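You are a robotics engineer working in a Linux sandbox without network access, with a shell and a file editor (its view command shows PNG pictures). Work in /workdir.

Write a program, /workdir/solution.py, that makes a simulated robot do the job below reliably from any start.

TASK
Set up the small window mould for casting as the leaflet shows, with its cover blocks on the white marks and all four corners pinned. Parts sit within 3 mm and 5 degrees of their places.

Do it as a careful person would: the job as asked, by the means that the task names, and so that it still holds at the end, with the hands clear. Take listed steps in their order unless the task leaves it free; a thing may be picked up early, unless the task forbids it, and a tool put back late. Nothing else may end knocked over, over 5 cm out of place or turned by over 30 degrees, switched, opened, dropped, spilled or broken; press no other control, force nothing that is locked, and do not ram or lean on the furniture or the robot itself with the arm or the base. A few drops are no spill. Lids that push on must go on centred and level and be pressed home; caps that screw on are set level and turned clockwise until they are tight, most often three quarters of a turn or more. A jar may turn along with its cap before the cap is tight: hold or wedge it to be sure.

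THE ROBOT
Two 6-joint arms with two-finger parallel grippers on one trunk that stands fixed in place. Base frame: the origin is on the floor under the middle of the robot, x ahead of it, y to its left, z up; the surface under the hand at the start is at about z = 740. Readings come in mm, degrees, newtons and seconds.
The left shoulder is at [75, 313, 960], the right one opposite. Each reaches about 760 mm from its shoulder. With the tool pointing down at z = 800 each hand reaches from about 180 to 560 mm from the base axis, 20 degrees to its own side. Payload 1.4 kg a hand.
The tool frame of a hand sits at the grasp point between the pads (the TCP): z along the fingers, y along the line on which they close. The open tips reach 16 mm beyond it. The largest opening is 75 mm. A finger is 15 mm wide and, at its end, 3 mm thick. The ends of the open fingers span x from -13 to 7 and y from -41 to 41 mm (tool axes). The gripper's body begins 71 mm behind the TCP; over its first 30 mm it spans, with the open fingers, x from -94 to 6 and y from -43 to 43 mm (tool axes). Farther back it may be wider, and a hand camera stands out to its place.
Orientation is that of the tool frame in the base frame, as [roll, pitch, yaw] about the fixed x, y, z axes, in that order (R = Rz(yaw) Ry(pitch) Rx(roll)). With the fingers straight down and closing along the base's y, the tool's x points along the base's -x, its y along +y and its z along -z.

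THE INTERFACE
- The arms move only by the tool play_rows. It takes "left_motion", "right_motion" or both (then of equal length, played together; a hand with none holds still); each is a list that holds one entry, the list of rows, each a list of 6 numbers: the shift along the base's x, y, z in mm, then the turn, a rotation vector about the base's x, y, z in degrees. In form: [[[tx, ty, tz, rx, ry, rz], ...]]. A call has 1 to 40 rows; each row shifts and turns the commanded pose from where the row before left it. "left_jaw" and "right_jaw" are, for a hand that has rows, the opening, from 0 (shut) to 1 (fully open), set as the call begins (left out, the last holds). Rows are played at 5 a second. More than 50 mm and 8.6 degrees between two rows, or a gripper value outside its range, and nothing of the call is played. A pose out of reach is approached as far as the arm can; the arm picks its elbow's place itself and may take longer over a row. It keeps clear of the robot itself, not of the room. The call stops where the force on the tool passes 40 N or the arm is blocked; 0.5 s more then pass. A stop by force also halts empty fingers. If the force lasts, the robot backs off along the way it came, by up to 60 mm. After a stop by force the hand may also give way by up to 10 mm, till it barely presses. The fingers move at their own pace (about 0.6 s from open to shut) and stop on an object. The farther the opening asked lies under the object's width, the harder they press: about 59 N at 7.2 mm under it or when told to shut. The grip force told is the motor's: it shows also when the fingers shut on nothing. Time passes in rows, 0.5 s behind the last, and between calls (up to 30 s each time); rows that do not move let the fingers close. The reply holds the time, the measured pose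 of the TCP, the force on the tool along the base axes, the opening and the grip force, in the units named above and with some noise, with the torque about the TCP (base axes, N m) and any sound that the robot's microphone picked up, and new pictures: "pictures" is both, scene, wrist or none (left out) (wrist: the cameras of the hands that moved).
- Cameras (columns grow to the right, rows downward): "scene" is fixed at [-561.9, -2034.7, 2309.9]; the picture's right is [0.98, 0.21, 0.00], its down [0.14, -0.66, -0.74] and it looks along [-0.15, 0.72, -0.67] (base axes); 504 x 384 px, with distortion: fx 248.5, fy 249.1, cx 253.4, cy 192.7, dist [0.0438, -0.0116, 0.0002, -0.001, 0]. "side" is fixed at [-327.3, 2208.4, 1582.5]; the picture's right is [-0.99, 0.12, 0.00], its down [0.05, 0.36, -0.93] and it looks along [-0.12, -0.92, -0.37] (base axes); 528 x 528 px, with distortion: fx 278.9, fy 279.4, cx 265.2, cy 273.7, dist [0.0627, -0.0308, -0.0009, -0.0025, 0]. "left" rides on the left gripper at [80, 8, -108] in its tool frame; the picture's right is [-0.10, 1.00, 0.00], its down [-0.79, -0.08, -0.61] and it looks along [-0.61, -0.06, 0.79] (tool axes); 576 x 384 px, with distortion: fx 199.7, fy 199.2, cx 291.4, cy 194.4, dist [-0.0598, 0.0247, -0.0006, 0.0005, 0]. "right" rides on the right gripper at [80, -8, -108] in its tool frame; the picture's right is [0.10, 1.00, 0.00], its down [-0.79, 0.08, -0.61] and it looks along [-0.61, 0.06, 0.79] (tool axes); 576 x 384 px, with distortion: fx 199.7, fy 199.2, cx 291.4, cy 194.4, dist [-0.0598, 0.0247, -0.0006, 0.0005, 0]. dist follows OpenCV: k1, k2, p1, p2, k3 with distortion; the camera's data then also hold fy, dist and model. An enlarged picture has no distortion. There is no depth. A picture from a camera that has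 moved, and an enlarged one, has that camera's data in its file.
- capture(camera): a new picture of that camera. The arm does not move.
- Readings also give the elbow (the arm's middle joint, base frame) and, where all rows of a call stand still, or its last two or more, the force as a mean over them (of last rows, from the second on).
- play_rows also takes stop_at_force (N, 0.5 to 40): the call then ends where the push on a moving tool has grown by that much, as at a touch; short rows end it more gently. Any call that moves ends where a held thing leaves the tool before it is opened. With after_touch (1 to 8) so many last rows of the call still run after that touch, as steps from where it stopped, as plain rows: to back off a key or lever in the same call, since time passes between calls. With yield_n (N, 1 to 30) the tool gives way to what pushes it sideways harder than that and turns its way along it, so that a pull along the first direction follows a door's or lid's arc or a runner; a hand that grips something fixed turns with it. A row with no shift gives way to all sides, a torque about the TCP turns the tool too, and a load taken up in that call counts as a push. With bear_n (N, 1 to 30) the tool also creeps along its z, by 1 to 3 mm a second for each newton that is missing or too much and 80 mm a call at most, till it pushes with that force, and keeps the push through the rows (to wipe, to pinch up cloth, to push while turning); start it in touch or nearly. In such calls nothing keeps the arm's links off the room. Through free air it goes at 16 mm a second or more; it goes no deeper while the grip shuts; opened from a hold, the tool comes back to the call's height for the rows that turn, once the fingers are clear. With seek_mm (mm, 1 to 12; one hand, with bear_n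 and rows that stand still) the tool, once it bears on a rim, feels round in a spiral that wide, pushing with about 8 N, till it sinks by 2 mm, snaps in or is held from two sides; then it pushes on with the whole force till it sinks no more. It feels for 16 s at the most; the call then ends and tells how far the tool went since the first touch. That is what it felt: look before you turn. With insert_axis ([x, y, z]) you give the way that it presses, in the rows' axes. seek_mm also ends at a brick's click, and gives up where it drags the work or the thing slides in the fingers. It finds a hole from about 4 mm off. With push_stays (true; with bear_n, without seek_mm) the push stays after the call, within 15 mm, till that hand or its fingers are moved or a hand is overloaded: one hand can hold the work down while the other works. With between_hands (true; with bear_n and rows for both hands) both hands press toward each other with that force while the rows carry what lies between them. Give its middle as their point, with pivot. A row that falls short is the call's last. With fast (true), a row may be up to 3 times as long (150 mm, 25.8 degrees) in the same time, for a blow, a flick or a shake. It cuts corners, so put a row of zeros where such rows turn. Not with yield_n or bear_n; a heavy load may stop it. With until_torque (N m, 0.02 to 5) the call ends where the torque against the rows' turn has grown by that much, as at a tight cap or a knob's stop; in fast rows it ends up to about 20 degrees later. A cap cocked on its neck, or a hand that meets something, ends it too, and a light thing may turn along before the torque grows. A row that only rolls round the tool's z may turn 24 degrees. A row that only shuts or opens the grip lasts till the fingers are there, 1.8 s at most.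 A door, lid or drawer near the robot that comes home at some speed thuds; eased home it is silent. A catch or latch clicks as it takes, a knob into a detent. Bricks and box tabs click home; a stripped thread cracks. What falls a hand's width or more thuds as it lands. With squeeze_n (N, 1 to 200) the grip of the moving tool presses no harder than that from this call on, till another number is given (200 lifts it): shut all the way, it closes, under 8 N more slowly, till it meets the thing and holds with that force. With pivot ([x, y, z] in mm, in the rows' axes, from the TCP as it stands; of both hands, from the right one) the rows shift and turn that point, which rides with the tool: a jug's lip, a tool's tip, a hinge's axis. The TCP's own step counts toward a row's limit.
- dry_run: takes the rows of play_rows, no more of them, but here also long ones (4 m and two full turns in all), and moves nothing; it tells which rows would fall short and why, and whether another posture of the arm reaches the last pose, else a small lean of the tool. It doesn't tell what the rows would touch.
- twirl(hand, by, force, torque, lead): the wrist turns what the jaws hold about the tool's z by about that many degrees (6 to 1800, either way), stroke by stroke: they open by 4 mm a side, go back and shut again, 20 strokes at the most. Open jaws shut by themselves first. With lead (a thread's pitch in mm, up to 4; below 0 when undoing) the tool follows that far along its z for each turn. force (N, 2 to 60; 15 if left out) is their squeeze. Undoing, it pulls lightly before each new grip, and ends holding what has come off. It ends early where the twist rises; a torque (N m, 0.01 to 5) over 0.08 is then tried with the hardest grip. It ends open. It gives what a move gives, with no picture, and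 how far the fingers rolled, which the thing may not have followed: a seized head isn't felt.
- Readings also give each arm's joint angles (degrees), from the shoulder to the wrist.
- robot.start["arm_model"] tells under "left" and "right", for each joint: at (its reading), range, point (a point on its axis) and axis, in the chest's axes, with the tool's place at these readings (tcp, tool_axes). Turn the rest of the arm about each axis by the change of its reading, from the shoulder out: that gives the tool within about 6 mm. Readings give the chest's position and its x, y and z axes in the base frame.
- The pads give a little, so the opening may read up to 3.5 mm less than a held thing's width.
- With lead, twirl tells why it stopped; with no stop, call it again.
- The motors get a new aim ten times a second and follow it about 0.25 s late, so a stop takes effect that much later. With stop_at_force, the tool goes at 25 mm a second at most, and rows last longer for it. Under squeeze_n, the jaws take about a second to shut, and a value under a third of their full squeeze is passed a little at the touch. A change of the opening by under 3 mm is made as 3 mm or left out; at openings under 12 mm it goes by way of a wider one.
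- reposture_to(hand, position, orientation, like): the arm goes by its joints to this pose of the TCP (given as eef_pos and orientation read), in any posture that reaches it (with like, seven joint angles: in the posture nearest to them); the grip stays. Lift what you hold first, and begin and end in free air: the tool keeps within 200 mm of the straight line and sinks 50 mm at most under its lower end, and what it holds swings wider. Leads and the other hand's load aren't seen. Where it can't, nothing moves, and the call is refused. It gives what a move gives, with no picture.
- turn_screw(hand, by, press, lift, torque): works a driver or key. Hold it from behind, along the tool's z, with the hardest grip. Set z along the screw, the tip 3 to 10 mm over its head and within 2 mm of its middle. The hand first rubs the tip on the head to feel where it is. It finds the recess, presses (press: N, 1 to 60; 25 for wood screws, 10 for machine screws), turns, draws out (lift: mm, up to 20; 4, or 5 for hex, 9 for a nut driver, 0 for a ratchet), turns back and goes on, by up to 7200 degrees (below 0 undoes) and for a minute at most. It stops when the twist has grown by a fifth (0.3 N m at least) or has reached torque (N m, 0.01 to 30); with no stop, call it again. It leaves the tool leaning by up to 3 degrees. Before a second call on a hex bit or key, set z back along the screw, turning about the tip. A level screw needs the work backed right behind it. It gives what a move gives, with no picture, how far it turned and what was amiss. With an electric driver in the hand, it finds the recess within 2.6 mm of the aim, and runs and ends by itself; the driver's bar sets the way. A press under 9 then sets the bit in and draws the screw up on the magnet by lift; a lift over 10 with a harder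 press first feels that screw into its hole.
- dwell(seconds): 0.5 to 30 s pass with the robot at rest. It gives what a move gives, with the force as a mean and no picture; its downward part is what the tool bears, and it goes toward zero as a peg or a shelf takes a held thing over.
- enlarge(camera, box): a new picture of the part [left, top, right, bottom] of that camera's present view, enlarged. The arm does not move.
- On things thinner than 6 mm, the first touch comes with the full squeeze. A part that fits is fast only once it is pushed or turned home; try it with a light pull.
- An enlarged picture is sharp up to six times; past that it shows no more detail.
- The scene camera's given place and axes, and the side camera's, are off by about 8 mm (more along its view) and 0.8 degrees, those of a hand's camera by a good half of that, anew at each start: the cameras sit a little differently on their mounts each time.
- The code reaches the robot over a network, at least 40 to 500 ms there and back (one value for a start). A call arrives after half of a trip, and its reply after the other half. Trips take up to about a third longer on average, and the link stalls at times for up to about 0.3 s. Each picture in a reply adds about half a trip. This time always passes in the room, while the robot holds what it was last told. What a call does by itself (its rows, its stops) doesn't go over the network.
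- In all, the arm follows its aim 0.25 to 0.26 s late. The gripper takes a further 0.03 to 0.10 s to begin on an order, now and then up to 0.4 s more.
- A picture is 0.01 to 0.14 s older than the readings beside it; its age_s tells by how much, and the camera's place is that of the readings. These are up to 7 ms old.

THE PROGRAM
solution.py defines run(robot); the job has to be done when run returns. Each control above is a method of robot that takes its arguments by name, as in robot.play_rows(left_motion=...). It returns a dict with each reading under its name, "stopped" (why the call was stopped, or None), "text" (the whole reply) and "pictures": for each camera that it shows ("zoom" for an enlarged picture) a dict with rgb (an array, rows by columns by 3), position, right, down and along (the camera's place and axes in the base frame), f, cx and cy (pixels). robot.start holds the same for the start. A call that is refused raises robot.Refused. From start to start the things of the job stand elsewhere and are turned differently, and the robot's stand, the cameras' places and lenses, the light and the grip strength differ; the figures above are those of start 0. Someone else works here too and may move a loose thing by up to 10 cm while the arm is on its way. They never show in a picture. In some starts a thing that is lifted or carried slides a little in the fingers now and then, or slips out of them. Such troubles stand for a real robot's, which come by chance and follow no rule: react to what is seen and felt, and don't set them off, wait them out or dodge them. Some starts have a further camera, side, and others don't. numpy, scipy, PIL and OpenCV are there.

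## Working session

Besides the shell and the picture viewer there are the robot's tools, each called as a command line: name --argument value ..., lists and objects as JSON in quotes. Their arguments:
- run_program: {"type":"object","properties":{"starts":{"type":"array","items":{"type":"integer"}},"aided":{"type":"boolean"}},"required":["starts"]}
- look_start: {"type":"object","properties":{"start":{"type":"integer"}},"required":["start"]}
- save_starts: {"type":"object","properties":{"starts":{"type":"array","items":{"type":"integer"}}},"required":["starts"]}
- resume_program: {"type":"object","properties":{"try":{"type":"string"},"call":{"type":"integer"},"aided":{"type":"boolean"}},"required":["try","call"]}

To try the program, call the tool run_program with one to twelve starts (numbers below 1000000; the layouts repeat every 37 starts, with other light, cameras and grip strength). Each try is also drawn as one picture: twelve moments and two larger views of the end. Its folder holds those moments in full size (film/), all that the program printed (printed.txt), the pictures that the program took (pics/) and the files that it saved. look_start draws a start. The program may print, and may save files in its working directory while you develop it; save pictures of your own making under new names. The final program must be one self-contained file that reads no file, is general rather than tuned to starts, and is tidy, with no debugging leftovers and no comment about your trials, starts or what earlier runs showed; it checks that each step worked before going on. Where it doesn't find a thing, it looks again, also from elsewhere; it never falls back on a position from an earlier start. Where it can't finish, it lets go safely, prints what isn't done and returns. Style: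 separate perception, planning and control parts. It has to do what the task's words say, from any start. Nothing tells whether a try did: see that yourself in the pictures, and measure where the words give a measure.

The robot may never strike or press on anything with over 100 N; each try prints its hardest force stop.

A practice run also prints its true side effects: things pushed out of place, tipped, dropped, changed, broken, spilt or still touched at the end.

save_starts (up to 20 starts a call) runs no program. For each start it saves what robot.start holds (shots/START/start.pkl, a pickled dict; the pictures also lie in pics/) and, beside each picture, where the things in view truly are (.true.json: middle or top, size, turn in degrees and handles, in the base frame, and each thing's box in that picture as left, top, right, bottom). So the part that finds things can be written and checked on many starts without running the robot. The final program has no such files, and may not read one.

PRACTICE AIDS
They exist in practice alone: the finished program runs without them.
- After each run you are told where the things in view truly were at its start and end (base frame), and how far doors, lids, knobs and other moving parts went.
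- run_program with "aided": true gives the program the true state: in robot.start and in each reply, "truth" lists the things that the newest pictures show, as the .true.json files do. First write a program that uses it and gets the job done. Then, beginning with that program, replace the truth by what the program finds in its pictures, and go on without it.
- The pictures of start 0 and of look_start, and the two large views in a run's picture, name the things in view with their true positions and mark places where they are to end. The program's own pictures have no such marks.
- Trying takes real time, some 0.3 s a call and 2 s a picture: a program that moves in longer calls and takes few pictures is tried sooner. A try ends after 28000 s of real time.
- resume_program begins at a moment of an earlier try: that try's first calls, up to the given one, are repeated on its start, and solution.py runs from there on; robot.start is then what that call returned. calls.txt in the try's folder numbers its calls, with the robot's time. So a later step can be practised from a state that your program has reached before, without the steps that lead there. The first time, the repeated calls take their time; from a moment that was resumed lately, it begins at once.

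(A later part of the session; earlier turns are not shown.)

```bash
cd /workdir && cat src/f_shots.py src/g_chart.py
```

```text
# ============================================================================ perception: the mould and single things

def finger_shape(sign):
    inner = [(7, 0, 16), (-8, 0, 16), (-89, 0, -46), (-89, 0, -60), (7, 0, -60)]
    outer = [(7, 3, 16), (-8, 3, 16), (7, 24, -46), (7, 24, -60), (-89, 24, -46), (-89, 24, -60)]
    return Shape([np.array(inner + outer, float) * (1, sign, 1)], spacing=50)


FINGERS = {sign: finger_shape(sign) for sign in (1, -1)}
PALM = Shape([box(-150, 8, -80, 80, -170, -52)], spacing=200)


def adjoint(T):
    """Carries a small twist from the frame T into the frame that T is given in."""
    R = T[:3, :3]
    return np.block([[R, np.radians(np.cross(T[:3, 3], R.T).T)], [np.zeros((3, 3)), R]])


class Shot:
    """The pictures that a hand's camera took from one place, and that place (camera) with its covariance."""

    def __init__(self, pictures, camera, cov, seat, opening):
        self.views, self.camera, self.cov = [View(picture) for picture in pictures], camera, cov
        self.fixed, self.wood, self.hands = False, None, []
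        self.add_hand(inv(seat), opening)

    def add_hand(self, tool, opening):
        """Takes note of a hand in the picture; tool is its pose in the camera's frame."""
        self.hands += [(PALM, tool, 0)] + [(FINGERS[s], tool @ shift(y=s * opening / 2), 1.2) for s in (1, -1)]

    def blockers(self, things, skip=None):
        """(shape, pose in the camera's frame, margin) of the hands and the things."""
        back = inv(self.camera)
        return self.hands + [(t.kind.shape, back @ t.pose, {MOULD: 0, TRUNK: 5}.get(t.kind, 0.7)) for t in things if t is not skip]

    def sights(self, shape, pose, blockers, **options):
        """One Sight of the shape for each picture; pose(x) is in the camera's frame."""
        found = []
        for view in self.views:
            turn = inv(view.stated) @ self.views[0].stated
            found.append(Sight(view, shape, lambda x, turn=turn: turn @ pose(x),
                               [(other, turn @ place, margin) for other, place, margin in blockers], **options))
        return found

    def shows(self, points, things=(), skip=None):
        """Which of the world's points are in the picture and not hidden."""
        local = carry(inv(self.camera), points)
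        seen = self.views[0].shows(local)
        for shape, place, margin in self.blockers(things, skip):
            back = inv(place)
            seen[seen] = ~shape.hides(back[:3, 3], carry(back, local[seen]), margin)
        return seen

    def tones(self):
        """For each pixel the logarithms of red over green, of blue over green and of green."""
        red, green, blue = np.log(cv2.GaussianBlur(self.views[0].image, (0, 0), 0.7) + 4).transpose(2, 0, 1)
        return np.dstack([red - green, blue - green, green])

    def unmasked(self):
        """1 where a pixel is clear of the hand."""
        view = self.views[0]
        pixels = np.mgrid[4:view.height:8, 4:view.width:8][::-1].reshape(2, -1).T
        far, clear = 1000 * view.rays(pixels), np.ones(len(pixels), bool)
        for shape, place, margin in self.blockers(()):
            clear &= ~shape.hides(inv(place)[:3, 3], carry(inv(place), far), margin + 2)
        return cv2.resize(clear.reshape(view.height // 8, -1).astype(np.float32), (view.width, view.height)) ** 4

    def tint(self, colour):
        """How much each pixel has a kind's colour, 0 to 1; without a colour, how much it is like bare wood."""
        red, blue, light = (self.tones - self.wood).astype(np.float32).transpose(2, 0, 1)
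        saturation = np.hypot(red, blue)
        if colour is None:
            return np.clip(2.5 - saturation / 0.035, 0, 1) * np.clip(4 + light / 0.2, 0, 1)
        hue, width, least, most = colour
        tint = np.clip(2 - np.abs(wrap(np.degrees(np.arctan2(blue, red)) - hue)) / width, 0, 1)
        tint *= np.clip(1.3 * (saturation / least - 1), 0, 1) * np.clip(6 - 5 * saturation / most, 0, 1)
        return tint * np.clip(3 + light / 0.25, 0, 1) if least < 0.06 else tint

    def on_level(self, pixels, z):
        rays = self.views[0].rays(pixels) @ self.camera[:3, :3].T
        return self.camera[:3, 3] + rays * ((z - self.camera[2, 3]) / np.minimum(rays[:, 2:], -1e-3))


def white_marks(shot, level):
    """Places on the level of small white patches on a dark ground, the likeliest first."""
    white = cv2.GaussianBlur(shot.views[0].image.min(2), (0, 0), 0.8)
    ground = cv2.medianBlur(white.astype(np.uint8), 41).astype(np.float32)
    count, labels, stats, centres = cv2.connectedComponentsWithStats(((white > 1.45 * ground + 10) & (white > 110)).astype(np.uint8))
    found = []
    for i in (i for i in range(1, count) if stats[i, 4] >= 12):
        p = shot.on_level(centres[i] + np.array([(0, 0), (1, 0), (0, 1)]), level)
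        area = stats[i, 4] * norm(np.cross(p[1] - p[0], p[2] - p[0]))
        patch = (labels == i).astype(np.uint8)
        rim = cv2.dilate(patch, np.ones((13, 13))) > cv2.dilate(patch, np.ones((5, 5)))
        dark = np.percentile(white[rim], 80) / np.percentile(white[patch > 0], 70)
        if 150 < area < 1500 and dark < 0.68 and norm(p[0, :2] - shot.camera[:2, 3]) < 700:
            found.append((min(area, 700) * (1 - dark), p[0, :2]))
    return [place for _, place in sorted(found, key=lambda mark: -mark[0])]


def find_mould(shot):
    """The mould's pose, from pairs of white marks checked by its edges, or None."""
    marks, guesses = white_marks(shot, 0.0)[:5], []
    for (a, b), (i, j) in itertools.product(itertools.combinations(marks, 2), itertools.permutations(range(4), 2)):
        span = MARKS[j] - MARKS[i]
        if i < 2 and abs(norm(b - a) / norm(span) - 1) < 0.13:
            yaw = np.degrees(np.arctan2(*(b - a)[::-1]) - np.arctan2(*span[::-1]))
            pose = flat(*((a + b) / 2 - rot('z', yaw)[:2, :2] @ (MARKS[i] + MARKS[j]) / 2), 0, wrap(yaw, 180))
            places = carry(pose, np.c_[MARKS, np.zeros(4)])[:, :2]
            guesses.append((sum(max(0, 1 - norm(places - mark, axis=1).min() / 35) for mark in marks), pose))
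    for _, pose in sorted(guesses, key=lambda guess: -guess[0])[:8]:
        for spread in ([8, 8, 10, 2.5, 2.5, 3], [3, 3, 4, 1, 1, 1]):
            seen = inv(shot.camera) @ pose
            fit = Fit(shot.sights(MOULD.shape, lambda x: seen @ twist(x), shot.hands, gap=4), spread_of(spread))
            pose = pose @ twist(fit.x)
        if fit.support > 0.62 and fit.count > 150:
            return pose
    return None


def fix_camera(shot, things, widen=2.0):
    """Measures the camera's place against the mould and the parts that are in it. Tells whether that worked."""
    marks = [t for t in things if t.kind is MOULD or (t.goal is not None and t.kind in (FRAME, LONG_WALL, SHORT_WALL))]
    cov = shot.cov * widen ** 2
    for _ in range(2 if np.sqrt(np.trace(cov[:3, :3])) > 12 else 1):
        back = inv(shot.camera)
        sights = [sight for t in marks for sight in shot.sights(
            t.kind.shape, lambda x, seen=back @ t.pose: inv(twist(x)) @ seen, shot.blockers(things, t), gap=4)]
        fit = Fit(sights, cov)
        if fit.count < 80 or fit.support < 0.45:
            return False
        shot.camera, shot.cov = shot.camera @ twist(fit.x), fit.cov
        cov = np.diag([2, 2, 2, 0.6, 0.6, 0.6]) ** 2
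    return True


def nudged(pose, centre, x):
    """The pose, shifted and turned about the centre by a twist along the world's axes."""
    return shift(*centre) @ twist(x) @ shift(*-centre) @ pose


def is_standing_pin(thing):
    return thing.kind is PIN and lean_of(thing.pose) < 20


def spread_of(sigmas, axes=np.eye(3)):
    """The covariance of a twist along the world's axes, from standard deviations along other axes."""
    root = np.kron(np.eye(2), axes) * (np.array(sigmas) + 0.01)
    return root @ root.T


def doubt(cov):
    """The standard deviation of a place, in the direction in which it is known worst."""
    return np.sqrt(np.linalg.eigvalsh(cov[:3, :3])[-1])


def fit_thing(shots, thing, things, cov, search):
    """The Fit of a twist about the thing's centre that lays it on the shots' edges."""
    pose, centre = thing.pose, thing.centre
    return Fit([sight for shot in shots for sight in shot.sights(
        thing.kind.shape, lambda x, back=inv(shot.camera): back @ nudged(pose, centre, x), shot.blockers(things, thing),
        gap=2.0 if thing.kind.small else 3.0)], cov, search)


def best_fit(shots, thing, things, cov, starts):
    """Gives the thing the pose that explains the edges best. Returns the Fit and the start that led there.

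    A wide search can be lured away by strong edges nearby, so a narrow one is a rival to it.
    """
    tried = []
    for start, shares in [(starts[0], (0.1, 0.1))] + [(start, (1.0, 0.16)) for start in starts]:
        thing.pose = start
        for share, search in zip(shares, (True, False)):
            fit = fit_thing(shots, thing, things, share * cov, search)
            thing.pose = nudged(thing.pose, thing.centre, fit.x)
        tried.append((fit, start, thing.pose))
        if len(starts) == 1 and thing.kind.small and fit.support > 0.88:
            break
    fit, start, thing.pose = max(tried, key=lambda entry: entry[0].score)
    return fit, start


def rival_poses(thing, slides=(0,), turned=True):
    """Poses that a rough sighting leaves open: slid along the thing's length, or turned where it rests."""
    kind, yaws = thing.kind, (0,)
    if turned and kind.small and not is_standing_pin(thing):
        yaws = range(0, 180 if kind is BLOCK else 360, 30)
    elif turned and len(kind.symmetries) == 1:
        yaws = (0, 180)
    return [nudged(thing.pose @ shift(slide), carry(thing.pose, kind.middle), (0, 0, 0, 0, 0, yaw))
            for slide in (slides if kind in (LONG_WALL, SHORT_WALL) else (0,)) for yaw in yaws]


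def bar_ends(shot, thing, things):
    """For each end of a round bar that the shot shows: how far along its axis it is off, and the variance of that.

    The end is where the bar's side stops looking as it does farther in.
    """
    half, radius = thing.kind.shape.corners[:, :2].max(0)
    eye, beyond = carry(inv(thing.pose), shot.camera[:3, 3]), np.arange(-70, 36, 0.25)
    angles = np.arctan2(eye[2], eye[1]) + np.radians(np.linspace(-36, 36, 5))
    for sign in (1, -1):
        side = np.stack(np.broadcast_arrays(sign * (half + beyond[:, None]), radius * np.cos(angles), radius * np.sin(angles)), -1)
        side = carry(thing.pose, side)
        unhidden, found = shot.shows(side[:, 2], things, thing), []
        for view in shot.views:
            local = carry(inv(view.stated) @ shot.views[0].stated @ inv(shot.camera), side)
            seen, pixels = unhidden & view.shows(local[:, 2]), view.project(local)
            red, green, blue = np.log(view.colours(pixels) + 8).transpose(2, 0, 1)
            looks = ndimage.gaussian_filter1d(np.dstack([red - green, blue - green, green / 4]), 1.5, axis=0)
            end = -18.0
            for _ in range(2):
                inner = seen & (beyond < end - 3) & (beyond > end - 30)
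                if inner.sum() < 30:
                    break
                unlike = norm(looks - np.median(looks[inner], axis=0), axis=2).mean(1)
                evidence = np.clip(1 - unlike / (2 * np.percentile(unlike[inner], 75) + 0.035), -0.7, 0.7) * seen
                total = np.cumsum(evidence)
                k = np.argmax(total)
                end = beyond[k]
            else:
                if 40 < k < len(beyond) - 24 and seen[k - 16:k + 16].all() and total[k] - total[k + 20] > 4:
                    mm_per_pixel = 0.25 / norm(pixels[k + 1, 2] - pixels[k, 2])
                    face = radius * max(sign * eye[0] - half, 0) / norm(eye[1:])
                    found.append((sign * (end - face), 0.3 + mm_per_pixel ** 2 + face ** 2))
        if found:
            yield min(found, key=lambda entry: entry[1])


def measure(shot, thing, things, cov, starts=None):
    """Corrects the thing's pose, whose covariance is cov, and the camera's by the edges of one shot.

    What the picture shows of their relative pose is shared out by how uncertain each is.
    Returns the Fit and the thing's new covariance.
    """
    A = adjoint(shift(*-thing.centre) @ shot.camera)
    both = cov + A @ shot.cov @ A.T
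    fit, start = best_fit([shot], thing, things, both, starts or [thing.pose])
    seen, centre, gain = thing.pose, carry(start, thing.kind.centre), cov @ inv(both)
    thing.pose = nudged(start, centre, gain @ np.r_[thing.centre - centre, step(start, seen)[3:]])
    shot.camera = thing.pose @ inv(seen) @ shot.camera
    cov = cov - gain @ cov + gain @ inv(inv(both) + fit.information) @ gain.T
    ends = np.array(list(bar_ends(shot, thing, things) if thing.kind.shape.endless else ()))
    if len(ends):
        slide, weight = np.average(ends[:, 0], weights=1 / ends[:, 1], returned=True)
        along = np.r_[thing.pose[:3, 0], 0, 0, 0]
        gain = cov @ along / (along @ both @ along + 1 / weight + (np.var(ends[:, 0]) if len(ends) == 2 else 1.5))
        thing.pose, cov = thing.pose @ shift(gain @ along * slide), cov - np.outer(gain, along @ cov)
    return fit, cov



# ============================================================================ perception: finding things on the bench

BENCH = np.array([(x, y, TABLE) for x in range(-200, 401, 30) for y in range(-630, 631, 30)], float)
OFF_MOULD = (np.abs(BENCH[:, 0]) > 160) | (np.abs(BENCH[:, 1]) > 195)
MOULD_FEATURES = np.array([(x, y, 0.0) for x in (-110, 0, 110) for y in (-130, 0, 130)])


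def view_worth(cameras, points, screens):
    """How well each camera shows each point: 1 if near, from above and clear of the hand.

    screens are (shape, pose, margin) of what else may be in the way.
    """
    rays = points - cameras[:, None, :3, 3]
    local, distance = rays @ cameras[:, :3, :3], norm(rays, axis=2)
    x, y = np.moveaxis(local[..., :2] / np.maximum(local[..., 2:], 1), 2, 0)
    shown = (np.abs(x) < 1.35) & (y > -0.92) & (y < np.minimum(-0.18 + 1.1 * np.abs(x), 0.33))
    for shape, pose, margin in screens:
        local = carry(inv(pose), points)
        for row, eye in zip(shown, carry(inv(pose), cameras[:, :3, 3])):
            row[row] = ~shape.hides(eye, local[row], margin)
    return shown * np.clip((560 - distance) / 200, 0, 1) * np.clip((-rays[..., 2] / distance - 0.45) / 0.3, 0, 1)


def wood_tones(shot, things):
    """The tones of the bench's top in this shot, or None if it shows little of it."""
    cells = BENCH[OFF_MOULD][shot.shows(BENCH[OFF_MOULD], things)]
    if len(cells) < 60:
        return None
    u, v = shot.views[0].project(carry(inv(shot.camera), cells)).round().astype(int).T
    return np.median(shot.tones[v, u], axis=0)


def look_up(grid, low, cell, places):
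    cells = np.clip((places - low) / cell, 0, np.array(grid.shape) - 1).astype(int)
    return grid[cells[..., 0], cells[..., 1]]


class Chart:
    """Part of the bench from above, as several shots show it. Rows run along x, columns along y."""

    CELL, COARSE = 2.5, 8

    def __init__(self, shots, trunk, low=(-240, -660), high=(440, 660)):
        self.shots, self.trunk, self.low, self.layers = shots, trunk, np.array(low, float), {}
        self.size = np.ceil((np.array(high) - low) / self.CELL / self.COARSE).astype(int)

    def bareness(self):
        """A function that tells which (x, y) places show the bench's bare wood."""
        return functools.partial(look_up, self.layer(None, TABLE) > 0.3, self.low, self.CELL)

    def layer(self, colour, z):
        """At each cell of this height, the share of the views in which it has the colour."""
        if (colour, z) not in self.layers:
            grid = self.low + (np.indices(self.size).reshape(2, -1).T + 0.5) * self.CELL * self.COARSE
            points, size = np.c_[grid, np.full(len(grid), z)], tuple(self.size[::-1] * self.COARSE)
            total, weights = 0.0, 0.002
            for shot in self.shots:
                rays, view = points - shot.camera[:3, 3], shot.views[0]
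                local, distance = rays @ shot.camera[:3, :3], norm(rays, axis=1)
                weight = np.clip((650 - distance) / 300, 0, 1) ** 2 * np.clip(-3 * rays[:, 2] / distance - 1, 0, 1)
                weight *= local[:, 2] > 0.42 * distance
                back = inv(self.trunk.pose)
                weight *= ~self.trunk.kind.shape.hides(carry(back, shot.camera[:3, 3]), carry(back, points), 12)
                if weight.any():
                    pixels = cv2.resize(view.project(local).reshape(*self.size, 2).astype(np.float32), size)
                    seen = cv2.remap(np.dstack([shot.tint(colour), shot.unmasked]), pixels, None, cv2.INTER_LINEAR)
                    weight = cv2.resize(weight.reshape(self.size).astype(np.float32), size) * seen[..., 1] ** 2
                    total, weights = total + weight * seen[..., 0], weights + weight
            self.layers[colour, z] = (total / weights + np.zeros(size[::-1])).astype(np.float32)
        return self.layers[colour, z]

    def guesses(self, kind, rest, count):
        """The likeliest (score, pose) of a thing that rests so, from its colour inside its footprint and not around."""
        corners = carry(rest, kind.painted.corners)
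        low, high = corners.min(0), corners.max(0)
        levels = [(low[2] + high[2]) / 2] if high[2] - low[2] < 21 else [low[2] + 1.5, high[2] - 1.5]
        pool = 1 if kind.small or len(levels) == 1 else 2
        middle, reach = (low + high) / 2 * (1, 1, 0), int((norm(high[:2] - low[:2]) / 2 + 15) / self.CELL / pool)
        flat_grid = (np.indices((2 * reach + 1,) * 2).reshape(2, -1).T - reach) * self.CELL * pool + middle[:2]
        stencils = []
        for z in levels:
            distance = kind.painted.distance(carry(inv(rest), np.c_[flat_grid, np.full(len(flat_grid), z)]))
            inside, around = distance < 1.2 * pool - 0.4, (distance > 4) & (distance < 10)
            stencil = (inside / inside.sum() - 0.7 * around / around.sum()).reshape(2 * reach + 1, -1)
            layer = cv2.resize(self.layer(kind.colour, round(z, 1)), None, fx=1 / pool, fy=1 / pool, interpolation=cv2.INTER_AREA)
            stencils.append((layer, stencil.astype(np.float32)))
        period = 360 if len(kind.symmetries) == 1 else 180
        yaws = np.linspace(0, period, max(int(period * reach / 100), 1) if kind.painted is kind.shape else 1, endpoint=False)
        best, best_yaw = np.zeros_like(stencils[0][0]), np.zeros_like(stencils[0][0])
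        for yaw in yaws:
            turn = cv2.getRotationMatrix2D((reach, reach), yaw, 1)
            score = np.mean([cv2.filter2D(layer, -1, cv2.warpAffine(stencil, turn, stencil.shape), borderType=cv2.BORDER_CONSTANT)
                             for layer, stencil in stencils], axis=0)
            best_yaw[score > best], best = yaw, np.maximum(best, score)
        peaks = np.argwhere((best == ndimage.maximum_filter(best, 7)) & (best > 0.15))
        peaks = sorted(peaks, key=lambda cell: -best[tuple(cell)])[:count]
        return [(best[tuple(cell)], flat(*self.low + (cell + 0.5) * self.CELL * pool, 0, best_yaw[tuple(cell)]) @ shift(*-middle) @ rest)
                for cell in peaks]


def depth_into(thing, other):
    """How deep two things reach into each other, in mm; negative if they are apart."""
    if norm(thing.centre - other.centre) > thing.kind.radius + other.kind.radius + 30:
        return -30.0
    return -min(b.kind.shape.distance(carry(inv(b.pose) @ a.pose, a.kind.outline)).min() for a, b in ((thing, other), (other, thing)))


def is_possible(thing, things):
    """Whether the thing can be where it seems to be, beside the things that are known."""
    x, y, _ = thing.centre
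    if not (-215 < x < 430 and abs(y) < 655):
        return False
    if is_standing_pin(thing) and not any(t.kind is PIN_BLOCK and norm((t.centre - thing.centre)[:2]) < 45 for t in things):
        return False
    for other in things:
        if other.kind is thing.kind and norm((other.centre - thing.centre)[:2]) < 16:
            return False
        holder = other.kind is PIN_BLOCK and is_standing_pin(thing)
        if not holder and other.kind is not TRUNK and depth_into(thing, other) > (1.2 if other.kind in (LONG_WALL, SHORT_WALL, ROD) else 3.5):
            return False
    return True


def best_shots(shots, thing, things, count=3):
    points = carry(thing.pose, thing.kind.outline[::3])
    worth = [shot.shows(points, things, thing).mean() / max(norm(thing.centre - shot.camera[:3, 3]), 200) ** 2
             if shot.shows(points).any() else 0 for shot in shots]
    return [shots[i] for i in np.argsort(worth)[::-1][:count] if worth[i] > 0.25 * max(worth)]


def find_things(chart, kind, things, count, rests):
    """Up to `count` further things of a kind: guessed from the chart, confirmed by their edges."""
    guesses = sorted((guess for rest in rests for guess in chart.guesses(kind, shift(z=TABLE) @ rest, 40)),
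                     key=lambda guess: -guess[0])
    fixtures, found = [t for t in things if t.kind in (MOULD, BENCH_BACK, PIN_BLOCK, kind)], []
    guesses = [(score, Thing(kind, pose)) for score, pose in guesses if score > 0.25]
    for _, thing in guesses:
        if (np.abs(thing.centre[:2]) < (150, 185)).all():
            thing.pose = shift(z=-TABLE) @ thing.pose
    for score, thing in [guess for guess in guesses if is_possible(guess[1], fixtures)][:count + 3]:
        shots = best_shots(chart.shots, thing, things)
        if shots:
            cov = spread_of((2.5, 2.5, 0, 0, 0, 10) if kind.small else (5, 5, 0, 0, 0, 1))
            fit, _ = best_fit(shots, thing, things, cov, rival_poses(thing))
            if fit.count > 25 and fit.support > 0.35:
                found.append((fit.support + 0.5 * score, thing))
                thing.dev = (fit.support, score)
    accepted = []
    for merit, thing in sorted(found, key=lambda entry: -entry[0]):
        if len(accepted) < count and merit > (0.9 if kind.small else 0.7) and is_possible(thing, things + accepted):
            accepted.append(thing)
    return accepted
```

```bash
cd /workdir && cat src/h_room.py src/i_plan.py
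```

```text
# ============================================================================ planning: free space and routes

@functools.lru_cache(64)
def hand_balls(opening):
    """Spheres (x, y, z, radius) that fill the hand, in the tool's frame."""
    rows = ((13.5, 1.7, -5.5), (10.5, 2, -8), (6.5, 2.4, -10.5), (2, 2.8, -15), (-3, 3.2, -19), (-9, 4, -23), (-17, 5.3, -32),
            (-27, 8, -40), (-41, 11.5, -56), (-57, 14, -78))
    finger = [(x, r, z, r) for z, r, far in rows for x in np.linspace(far, 6.5 - r, 4 if z > 5 else 5)]
    finger += [(x, y, 15.5, 0) for x in (6, -6.5) for y in (0, 2.5)] + [(-84, y, -52, 10) for y in (5, 18)]
    finger = np.array(finger) + (0, opening / 2, 0, 0)
    body = [(x, y, -86, 19) for x in (-79, -56, -32, -9) for y in (-34, -11, 11, 34)]
    body += [(x, y, z, 9) for x in (-90, 2) for y in (-43, 43) for z in (-75, -97)]
    body += [(-44, 0, -125, 36), (-44, 0, -166, 45), (60, 0, -126, 14), (25, 0, -126, 14)]
    body += [(89, y, -124, 17) for y in (-16, 0, 16)]
    return np.vstack([finger, finger * (1, -1, 1, 1), body])


def held_balls(kind, grip):
    return np.c_[carry(grip, kind.outline), np.zeros(len(kind.outline))]


def arm_boxes(model, q):
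    """An arm's upper arm, forearm and hand as (pose, boxes)."""
    links = link_frames(q)
    return [(model.stand @ sided(model.side, links[1]), np.array([[(-45, -45, 0), (45, 45, 264)]])),
            (model.stand @ sided(model.side, links[2]), np.array([[(-100, -45, -45), (45, 45, 300)]])),
            (model.tool(q), np.array([[(-100, -60, -215), (112, 60, 20)]]))]


class Room:
    """Obstacles, as posed boxes over a level floor."""

    ROOMY = 25.0

    def __init__(self, posed_boxes, floor=TABLE):
        self.floor, self.boxes = floor, []
        for pose, boxes in posed_boxes:
            for low, high in boxes:
                corners = carry(pose, box(*np.c_[low, high].ravel()))
                self.boxes.append((inv(pose @ shift(*(low + high) / 2)), (high - low) / 2, corners.min(0), corners.max(0)))

    def gaps(self, poses, balls, cap=ROOMY, floor=True):
        """For each pose, how far the spheres that ride on it stay from all obstacles, up to cap."""
        centres = (poses[:, :3, :3] @ balls[:, :3].T + poses[:, :3, 3:]).transpose(1, 0, 2).reshape(3, -1).astype(np.float32)
        radii = np.tile(balls[:, 3], len(poses)).astype(np.float32)
        gap = np.minimum(centres[2] - radii - (self.floor if floor else -np.inf), cap)
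        lows, highs = centres - (radii + cap), centres + (radii + cap)
        least, most = lows.min(1), highs.max(1)
        for back, half, low, high in self.boxes:
            if (least < high).all() and (most > low).all():
                near = np.flatnonzero((lows[2] < high[2]) & (highs[0] > low[0]) & (lows[0] < high[0])
                                      & (highs[1] > low[1]) & (lows[1] < high[1]))
                outside = np.abs(carry(back, centres[:, near].T)) - half
                distance = norm(np.maximum(outside, 0), axis=1) + np.minimum(outside.max(1, initial=-99), 0)
                gap[near] = np.minimum(gap[near], distance - radii[near])
        return gap.reshape(len(poses), -1).min(1)


BODY = Room([(np.eye(4), TRUNK.boxes)])


def body_gaps(side, qs, balls, cap=Room.ROOMY):
    """How far the hand is from where its controller, which goes by the readings, halts it before the trunk."""
    poses, gaps = forward(side, qs), np.full(len(qs), float(cap))
    near = poses[:, 0, 3] < 350
    if near.any():
        gaps[near] = BODY.gaps(poses[near], balls, cap + 8) - 8
    return gaps


def moved(poses, by):
    poses = np.array(poses)
    poses[..., :3, 3] += by
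    return poses


def stride(poses, qs):
    """The size of the steps between neighbouring poses: mm, with turns counted in."""
    chord = norm(np.diff(poses[:, :3, :3], axis=0), axis=(1, 2)) / np.sqrt(8)
    return np.max([norm(np.diff(poses[:, :3, 3], axis=0), axis=1), 10 * np.degrees(np.arcsin(np.minimum(chord, 1))),
                   5 * np.abs(np.diff(qs, axis=0)).max(1)], axis=0)


def plan_route(hand, room, balls, goal, rng, least=4.0):
    """Joint readings from where the hand is to the goal readings, with the gap at each, or None.

    A lazily checked roadmap of poses around both ends and between them. Narrow stretches cost more,
    and so do, as the search goes on, the legs that are still unchecked.
    """
    ends = np.array([hand.q, goal])
    A, B = hand.tools(ends)

    def gaps_at(qs):
        return np.minimum(room.gaps(hand.tools(qs), balls), body_gaps(hand.side, qs, balls))

    least = min(least, gaps_at(ends).min() - 0.7)
    for spread in (1.0, 2.5):
        vias = [moved(T, heading * length) for T in (A, B) for length in (35, 75, 130)
                for heading in (Z, X, -T[:3, 2], unit(X + Z), unit(X + Y + Z), unit(X - Y + Z))]
        vias += [moved(T, rng.normal(size=3) * (25, 25, 10)) for T in (A, B) for _ in range(int(8 * (spread - 1)))]
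        for share in rng.uniform(size=int(16 * spread ** 2)):
            via = moved(stepped(A, step(A, B) * share), rng.normal(size=3) * (45, 45, 0) * spread)
            vias.append(moved(via, (0, 0, max(rng.uniform(90, 130 + 70 * spread) - via[2, 3], 0))))
        nodes = hand.joints(np.array(vias))
        nodes = nodes[slack(nodes) > 2]
        nodes = np.vstack([ends, nodes[gaps_at(nodes) > least] if len(nodes) else nodes])
        places = hand.tools(nodes)[:, :3, 3]
        lengths = 15 + np.maximum(norm(places[:, None] - places, axis=2), 5 * np.abs(nodes[:, None] - nodes).max(2))
        costs, checked = np.full(lengths.shape, np.nan), {}
        for count in range(250):
            guess = np.where(np.isnan(costs), lengths * (1 + count / 8), costs)
            total, before = dijkstra(np.where(np.isfinite(guess), guess, 0), indices=1, return_predecessors=True)
            if not np.isfinite(total[0]):
                break
            chain = [0]
            while chain[-1] != 1:
                chain.append(before[chain[-1]])
            legs = list(zip(chain, chain[1:]))
            fresh = [leg for leg in legs if leg not in checked]
            if not fresh:
                return tuple(np.concatenate([checked[leg][k] for leg in legs]) for k in (0, 1))
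            i, j = fresh[-(count % 2)]
            qs = np.linspace(nodes[i], nodes[j], int(lengths[i, j] / 7) + 2)
            gaps = gaps_at(qs)
            checked[i, j], checked[j, i] = (qs, gaps), (qs[::-1], gaps[::-1])
            tight = np.mean((1 - gaps / Room.ROOMY) ** 2)
            costs[i, j] = costs[j, i] = lengths[i, j] * (1 + 12 * tight) if gaps.min() > least else np.inf
    return None


# ============================================================================ planning: where to look from

DOWN = np.diag([-1.0, 1.0, -1.0])


def tool_turn(yaw, lean, roll=0.0):
    """Fingers down, leaning forward by `lean` and sideways by `roll`, heading `yaw`."""
    return rot('z', yaw) @ rot('y', -lean) @ rot('x', roll) @ DOWN


def viewpoints(hand, room, targets, distances, rng, count=600, least=20.0):
    """Random, reachable and free tool poses whose camera has one of the targets in front of the fingers."""
    shoulder, poses = carry(hand.model.stand, hand.model.shoulder[:3, 3]), []
    for target in targets[rng.integers(len(targets), size=count)]:
        heading = np.degrees(np.arctan2(*(target - shoulder)[1::-1]))
        R = tool_turn(heading + rng.uniform(-80, 80), rng.uniform(-35, 45), rng.normal() * 14)
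        gaze = unit(np.array([rng.normal() * 0.25, rng.uniform(-0.6, -0.25), 1]))
        poses.append(frame(R, target - R @ carry(hand.model.seat, gaze * rng.uniform(*distances))))
    poses = np.array(poses)
    poses = poses[slack(hand.joints(poses)) > 7]
    if len(poses):
        poses = poses[room.gaps(poses, hand_balls(40), cap=least + 1) > least]
    return poses[body_gaps(hand.side, hand.joints(poses), hand_balls(40), 9) > 8] if len(poses) else poses

# ============================================================================ planning: grasps and moves

Move = collections.namedtuple('Move', 'risk hand thing grasp start end entry goal')
Move.__doc__ = """A hand takes a thing from pose start to pose end, which it first meets at the height `entry`."""

LEAD = 35.0         # the empty hand comes and goes this far along its fingers
HOVER = 12.0        # a held thing is measured this high above where it first meets the mould
MOVE_RISK = 3.0     # what any move counts, on the scale of the risks below
TIP_CORNERS = np.array([(6, 0, 15.5, 1), (-6.5, 0, 15.5, 1)])
HAND_CORNERS = np.array([(x, y, z, 1) for x, wide, z in ((-94, 43, -68), (102, 10, -113)) for y in (wide, -wide)])


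@functools.cache
def usable_grasps(kind):
    """The grasps in which the hand clears the thing itself, as one Grasp of arrays."""
    good = []
    for grasp in kind.grasps:
        balls = hand_balls(grasp.width + JAW_PLAY)
        if (kind.shape.distance(carry(grasp.tool, balls[:, :3])) - balls[:, 3]).min() > 2:
            good.append(grasp)
    return Grasp(*(np.array(column) for column in zip(*good)))


def grasp_risks(hand, room, kind, pose, entry, chosen):
    """For each grasp, the risk of using it on a thing that rests at this pose, and the best of the thing's symmetries.

    A fingertip may just brush the table. Without a room, this is a quick and hopeful estimate from the arm's reach.
    """
    grasps = usable_grasps(kind)
    tools = pose @ kind.symmetries[:, None] @ grasps.tool
    tips = (tools[..., 2, :] @ TIP_CORNERS.T).min(-1) - np.abs(tools[..., 2, 1]) * (grasps.width / 2 + 2.5) - TABLE
    lowest = np.minimum(tips + 2, (tools[..., 2, :] @ HAND_CORNERS.T).min(-1) - TABLE)
    index = np.nonzero((tools[..., 2, 2] < -0.35) & (lowest > 1) & chosen)
    tools, widths, tight = tools[index], grasps.width[index[1]], np.exp(-lowest[index] / 1.8)
    spare = slack(backward(hand.side, inv(hand.model.stand) @ tools) - hand.model.x[6:12]) + 1
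    for poses in (tools, tools @ shift(z=-LEAD), moved(tools, (entry + HOVER) * Z)) if room else ():
        for width in np.unique(widths):
            some = np.flatnonzero((spare > 1.5) & (tight < 0.65) & (widths == width))
            if len(some):
                qs = hand.model.joints(poses[some])
                sag = gravity_torques(qs, [(5, kind.kg, FLANGE[:3, 3])]) / hand.STIFFNESS
                spare[some] = np.minimum.reduce([spare[some], slack(qs), slack(qs - sag) + 1])
                balls = hand_balls(width + JAW_PLAY)
                gaps = np.minimum(room.gaps(poses[some], balls, cap=12, floor=False), body_gaps(hand.side, qs - sag, balls, 12))
                tight[some] += np.exp(-np.maximum(gaps, 0) / 1.8)
    risks = np.full(lowest.shape, np.inf)
    risk = 4 * tight + 3 * np.exp(-np.maximum(spare, 0) / 3) + 1 + tools[:, 2, 2]
    risks[index] = np.where((spare > 1.5) & (tight < 0.65), risk, np.inf)
    return risks.min(0), risks.argmin(0)


class Stand:
    """A pose in which a thing rests or could rest, with the risks of all grasps of both hands there."""

    def __init__(self, rooms, kind, pose, entry, goal=None, chosen=(True, True)):
        self.hands, self.pose, self.entry, self.goal = list(rooms), pose, entry, goal
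        found = [grasp_risks(hand, rooms[hand], kind, pose, entry, some) for hand, some in zip(rooms, chosen)]
        self.risks, self.symmetry = (np.array(column) for column in zip(*found))
        if goal is not None:
            self.risks[:, usable_grasps(kind).askew] = np.inf

    def move_to(self, end, thing, extra=0.0):
        """The least risky Move from here to another Stand."""
        kind, grasps = thing.kind, usable_grasps(thing.kind)
        risks = MOVE_RISK + self.risks + end.risks + grasps.cost + extra
        h, g = np.unravel_index(np.argmin(risks), risks.shape)
        start, finish = (stand.pose @ kind.symmetries[stand.symmetry[h, g]] for stand in (self, end))
        return Move(risks[h, g], self.hands[h], thing, Grasp(*(column[g] for column in grasps)), start, finish, end.entry, end.goal)


def free_places(kind, room, is_bare, rng, count):
    """Random poses in which a thing could be set down on the bench or on the mould's plate."""
    size = 40 * count
    places = np.c_[rng.uniform((-190, -520), (370, 520), (size, 2)), np.zeros(size)]
    yaws = np.where(rng.uniform(size=size) < 0.5, rng.uniform(0, 360, size), 90 * rng.integers(4, size=size))
    rest = shift(*-carry(kind.rests[0], kind.centre)[:2]) @ kind.rests[0]
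    poses = np.array([flat(*place, yaw) @ rest for place, yaw in zip(places, yaws)])
    feet = (poses[:, :2, :3] @ kind.outline.T + poses[:, :2, 3:]).transpose(0, 2, 1)
    on_plate = (np.abs(feet) < (146, 181)).all((1, 2))
    poses[~on_plate, 2, 3] += TABLE
    free = room.gaps(moved(poses, 12 * Z), held_balls(kind, np.eye(4)), cap=13) > 11.5
    return poses[free & (on_plate | (is_bare(feet).mean(1) > 0.8))][:count]


def entry_of(thing):
    """How far a thing has to rise to come clear of what it rests in."""
    if is_standing_pin(thing):
        return PIN.entry
    in_mould = any(norm(thing.centre - carry(goal, thing.kind.centre)) < 20 for goal in thing.kind.goals)
    return thing.kind.entry if in_mould else 6.0


def risk_of(move):
    return move.risk


def plan_move(things, goals, rooms_for, is_bare, rng, whim=0.0):
    """The next Move towards filling the goals with these things of one kind, or None.

    A thing that is in the way of a goal comes first, then the goal that is the hardest to fill.
    whim is the most that is added to each grasp's risk by chance, so that a new try goes differently.
    """
    kind = things[0].kind
    extra = rng.uniform(0, whim, (2, len(usable_grasps(kind).cost)))
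    for thing, goal in itertools.product(things, goals):
        if depth_into(thing, Thing(kind, goal)) > -8:
            things = [thing]
    rooms = {thing: rooms_for(thing) for thing in things}
    starts = {t: Stand(rooms[t], kind, t.pose, entry_of(t)) for t in things}
    ends = {t: [Stand(rooms[t], kind, goal, kind.entry, goal) for goal in goals] for t in things}
    moves = [min((starts[t].move_to(ends[t][i], t, extra) for t in things), key=risk_of) for i in range(len(goals))]
    for i in np.argsort([move.risk * (1 if len(things) < len(goals) else -1) for move in moves]):
        best = moves[i]
        if best.risk > 2 * MOVE_RISK + 2:
            t = min(things, key=lambda t: (starts[t].risks + usable_grasps(kind).cost).min() + ends[t][i].risks.min())
            spots = [(goal, kind.entry) for goal in goals if goal is not goals[i] and kind in (ROD, BAR)]
            spots += [(pose, 0.0) for pose in free_places(kind, next(iter(rooms[t].values())), is_bare, rng, 500)]
            best = with_regrasp(best, t, starts[t], ends[t][i], spots, rooms[t], extra)
        if np.isfinite(best.risk):
            return best
    return None


def with_regrasp(best, thing, start, end, spots, rooms, extra):
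    """The Move to a spot from which the thing can be taken anew, by either hand, if that way is safer than the best so far."""
    chosen, least = np.isfinite(start.risks) | np.isfinite(end.risks), best.risk

    def by_way_of(spot, rooms):
        via = Stand(rooms, thing.kind, *spot, chosen=chosen)
        first = start.move_to(via, thing, extra)
        return first.risk + via.move_to(end, thing).risk + norm(via.pose[:2, 3]) / 400 + (via.entry == 0), first

    if np.isfinite(start.risks.min() + end.risks.min()):
        hopes = [by_way_of(spot, dict.fromkeys(rooms))[0] for spot in spots]
        for n, k in enumerate(np.argsort(hopes)[:150]):
            if least <= hopes[k] + n / 8:
                break
            risk, first = by_way_of(spots[k], rooms)
            if risk < least:
                best, least = first, risk
    return best


def drift(thing, point):
    """How far, sideways, a part in the mould has a point of it from where its goal would have it."""
    return (carry(thing.pose @ inv(thing.goal), point) - point) * (1, 1, 0)


def way_in(move, things):
    """The poses through which a held thing goes down into its place, from the one at which it is measured.

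    Long walls lean on their dowels from inside, which leaves the most room between them. A short wall
    has a millimetre to spare, so it dips one end in first and feels along to the long wall with it.
    """
    kind, end = move.thing.kind, move.end
    walls = {k: [t for t in things if t.kind is k and t.goal is not None] for k in (LONG_WALL, SHORT_WALL)}
    top = shift(z=move.entry + HOVER)
    if move.goal is None:
        return np.array([top @ end, end])
    if kind is LONG_WALL:
        return np.array([top @ end, shift(z=6) @ end, end @ shift(y=1.2)])
    if kind is SHORT_WALL:
        end = shift(*np.mean([drift(wall, end[:3, 3]) for wall in walls[LONG_WALL]], axis=0)) @ end
        dips = [(-3, 65, 3), (-3, 50, 3), (1.5, 50, 3), (2.5, 50, 3), (2, 44, 0.5), (0, 38, 0), (0, 0, 0)]
        return np.array([end @ frame(rot('y', tilt), (x, 0, z)) for x, z, tilt in dips])
    if kind is PIN:
        wall = min(walls[SHORT_WALL], key=lambda wall: norm(wall.centre - end[:3, 3]))
        end = shift(*drift(wall, end[:3, 3])) @ end
    return np.array([top @ end, end])
```

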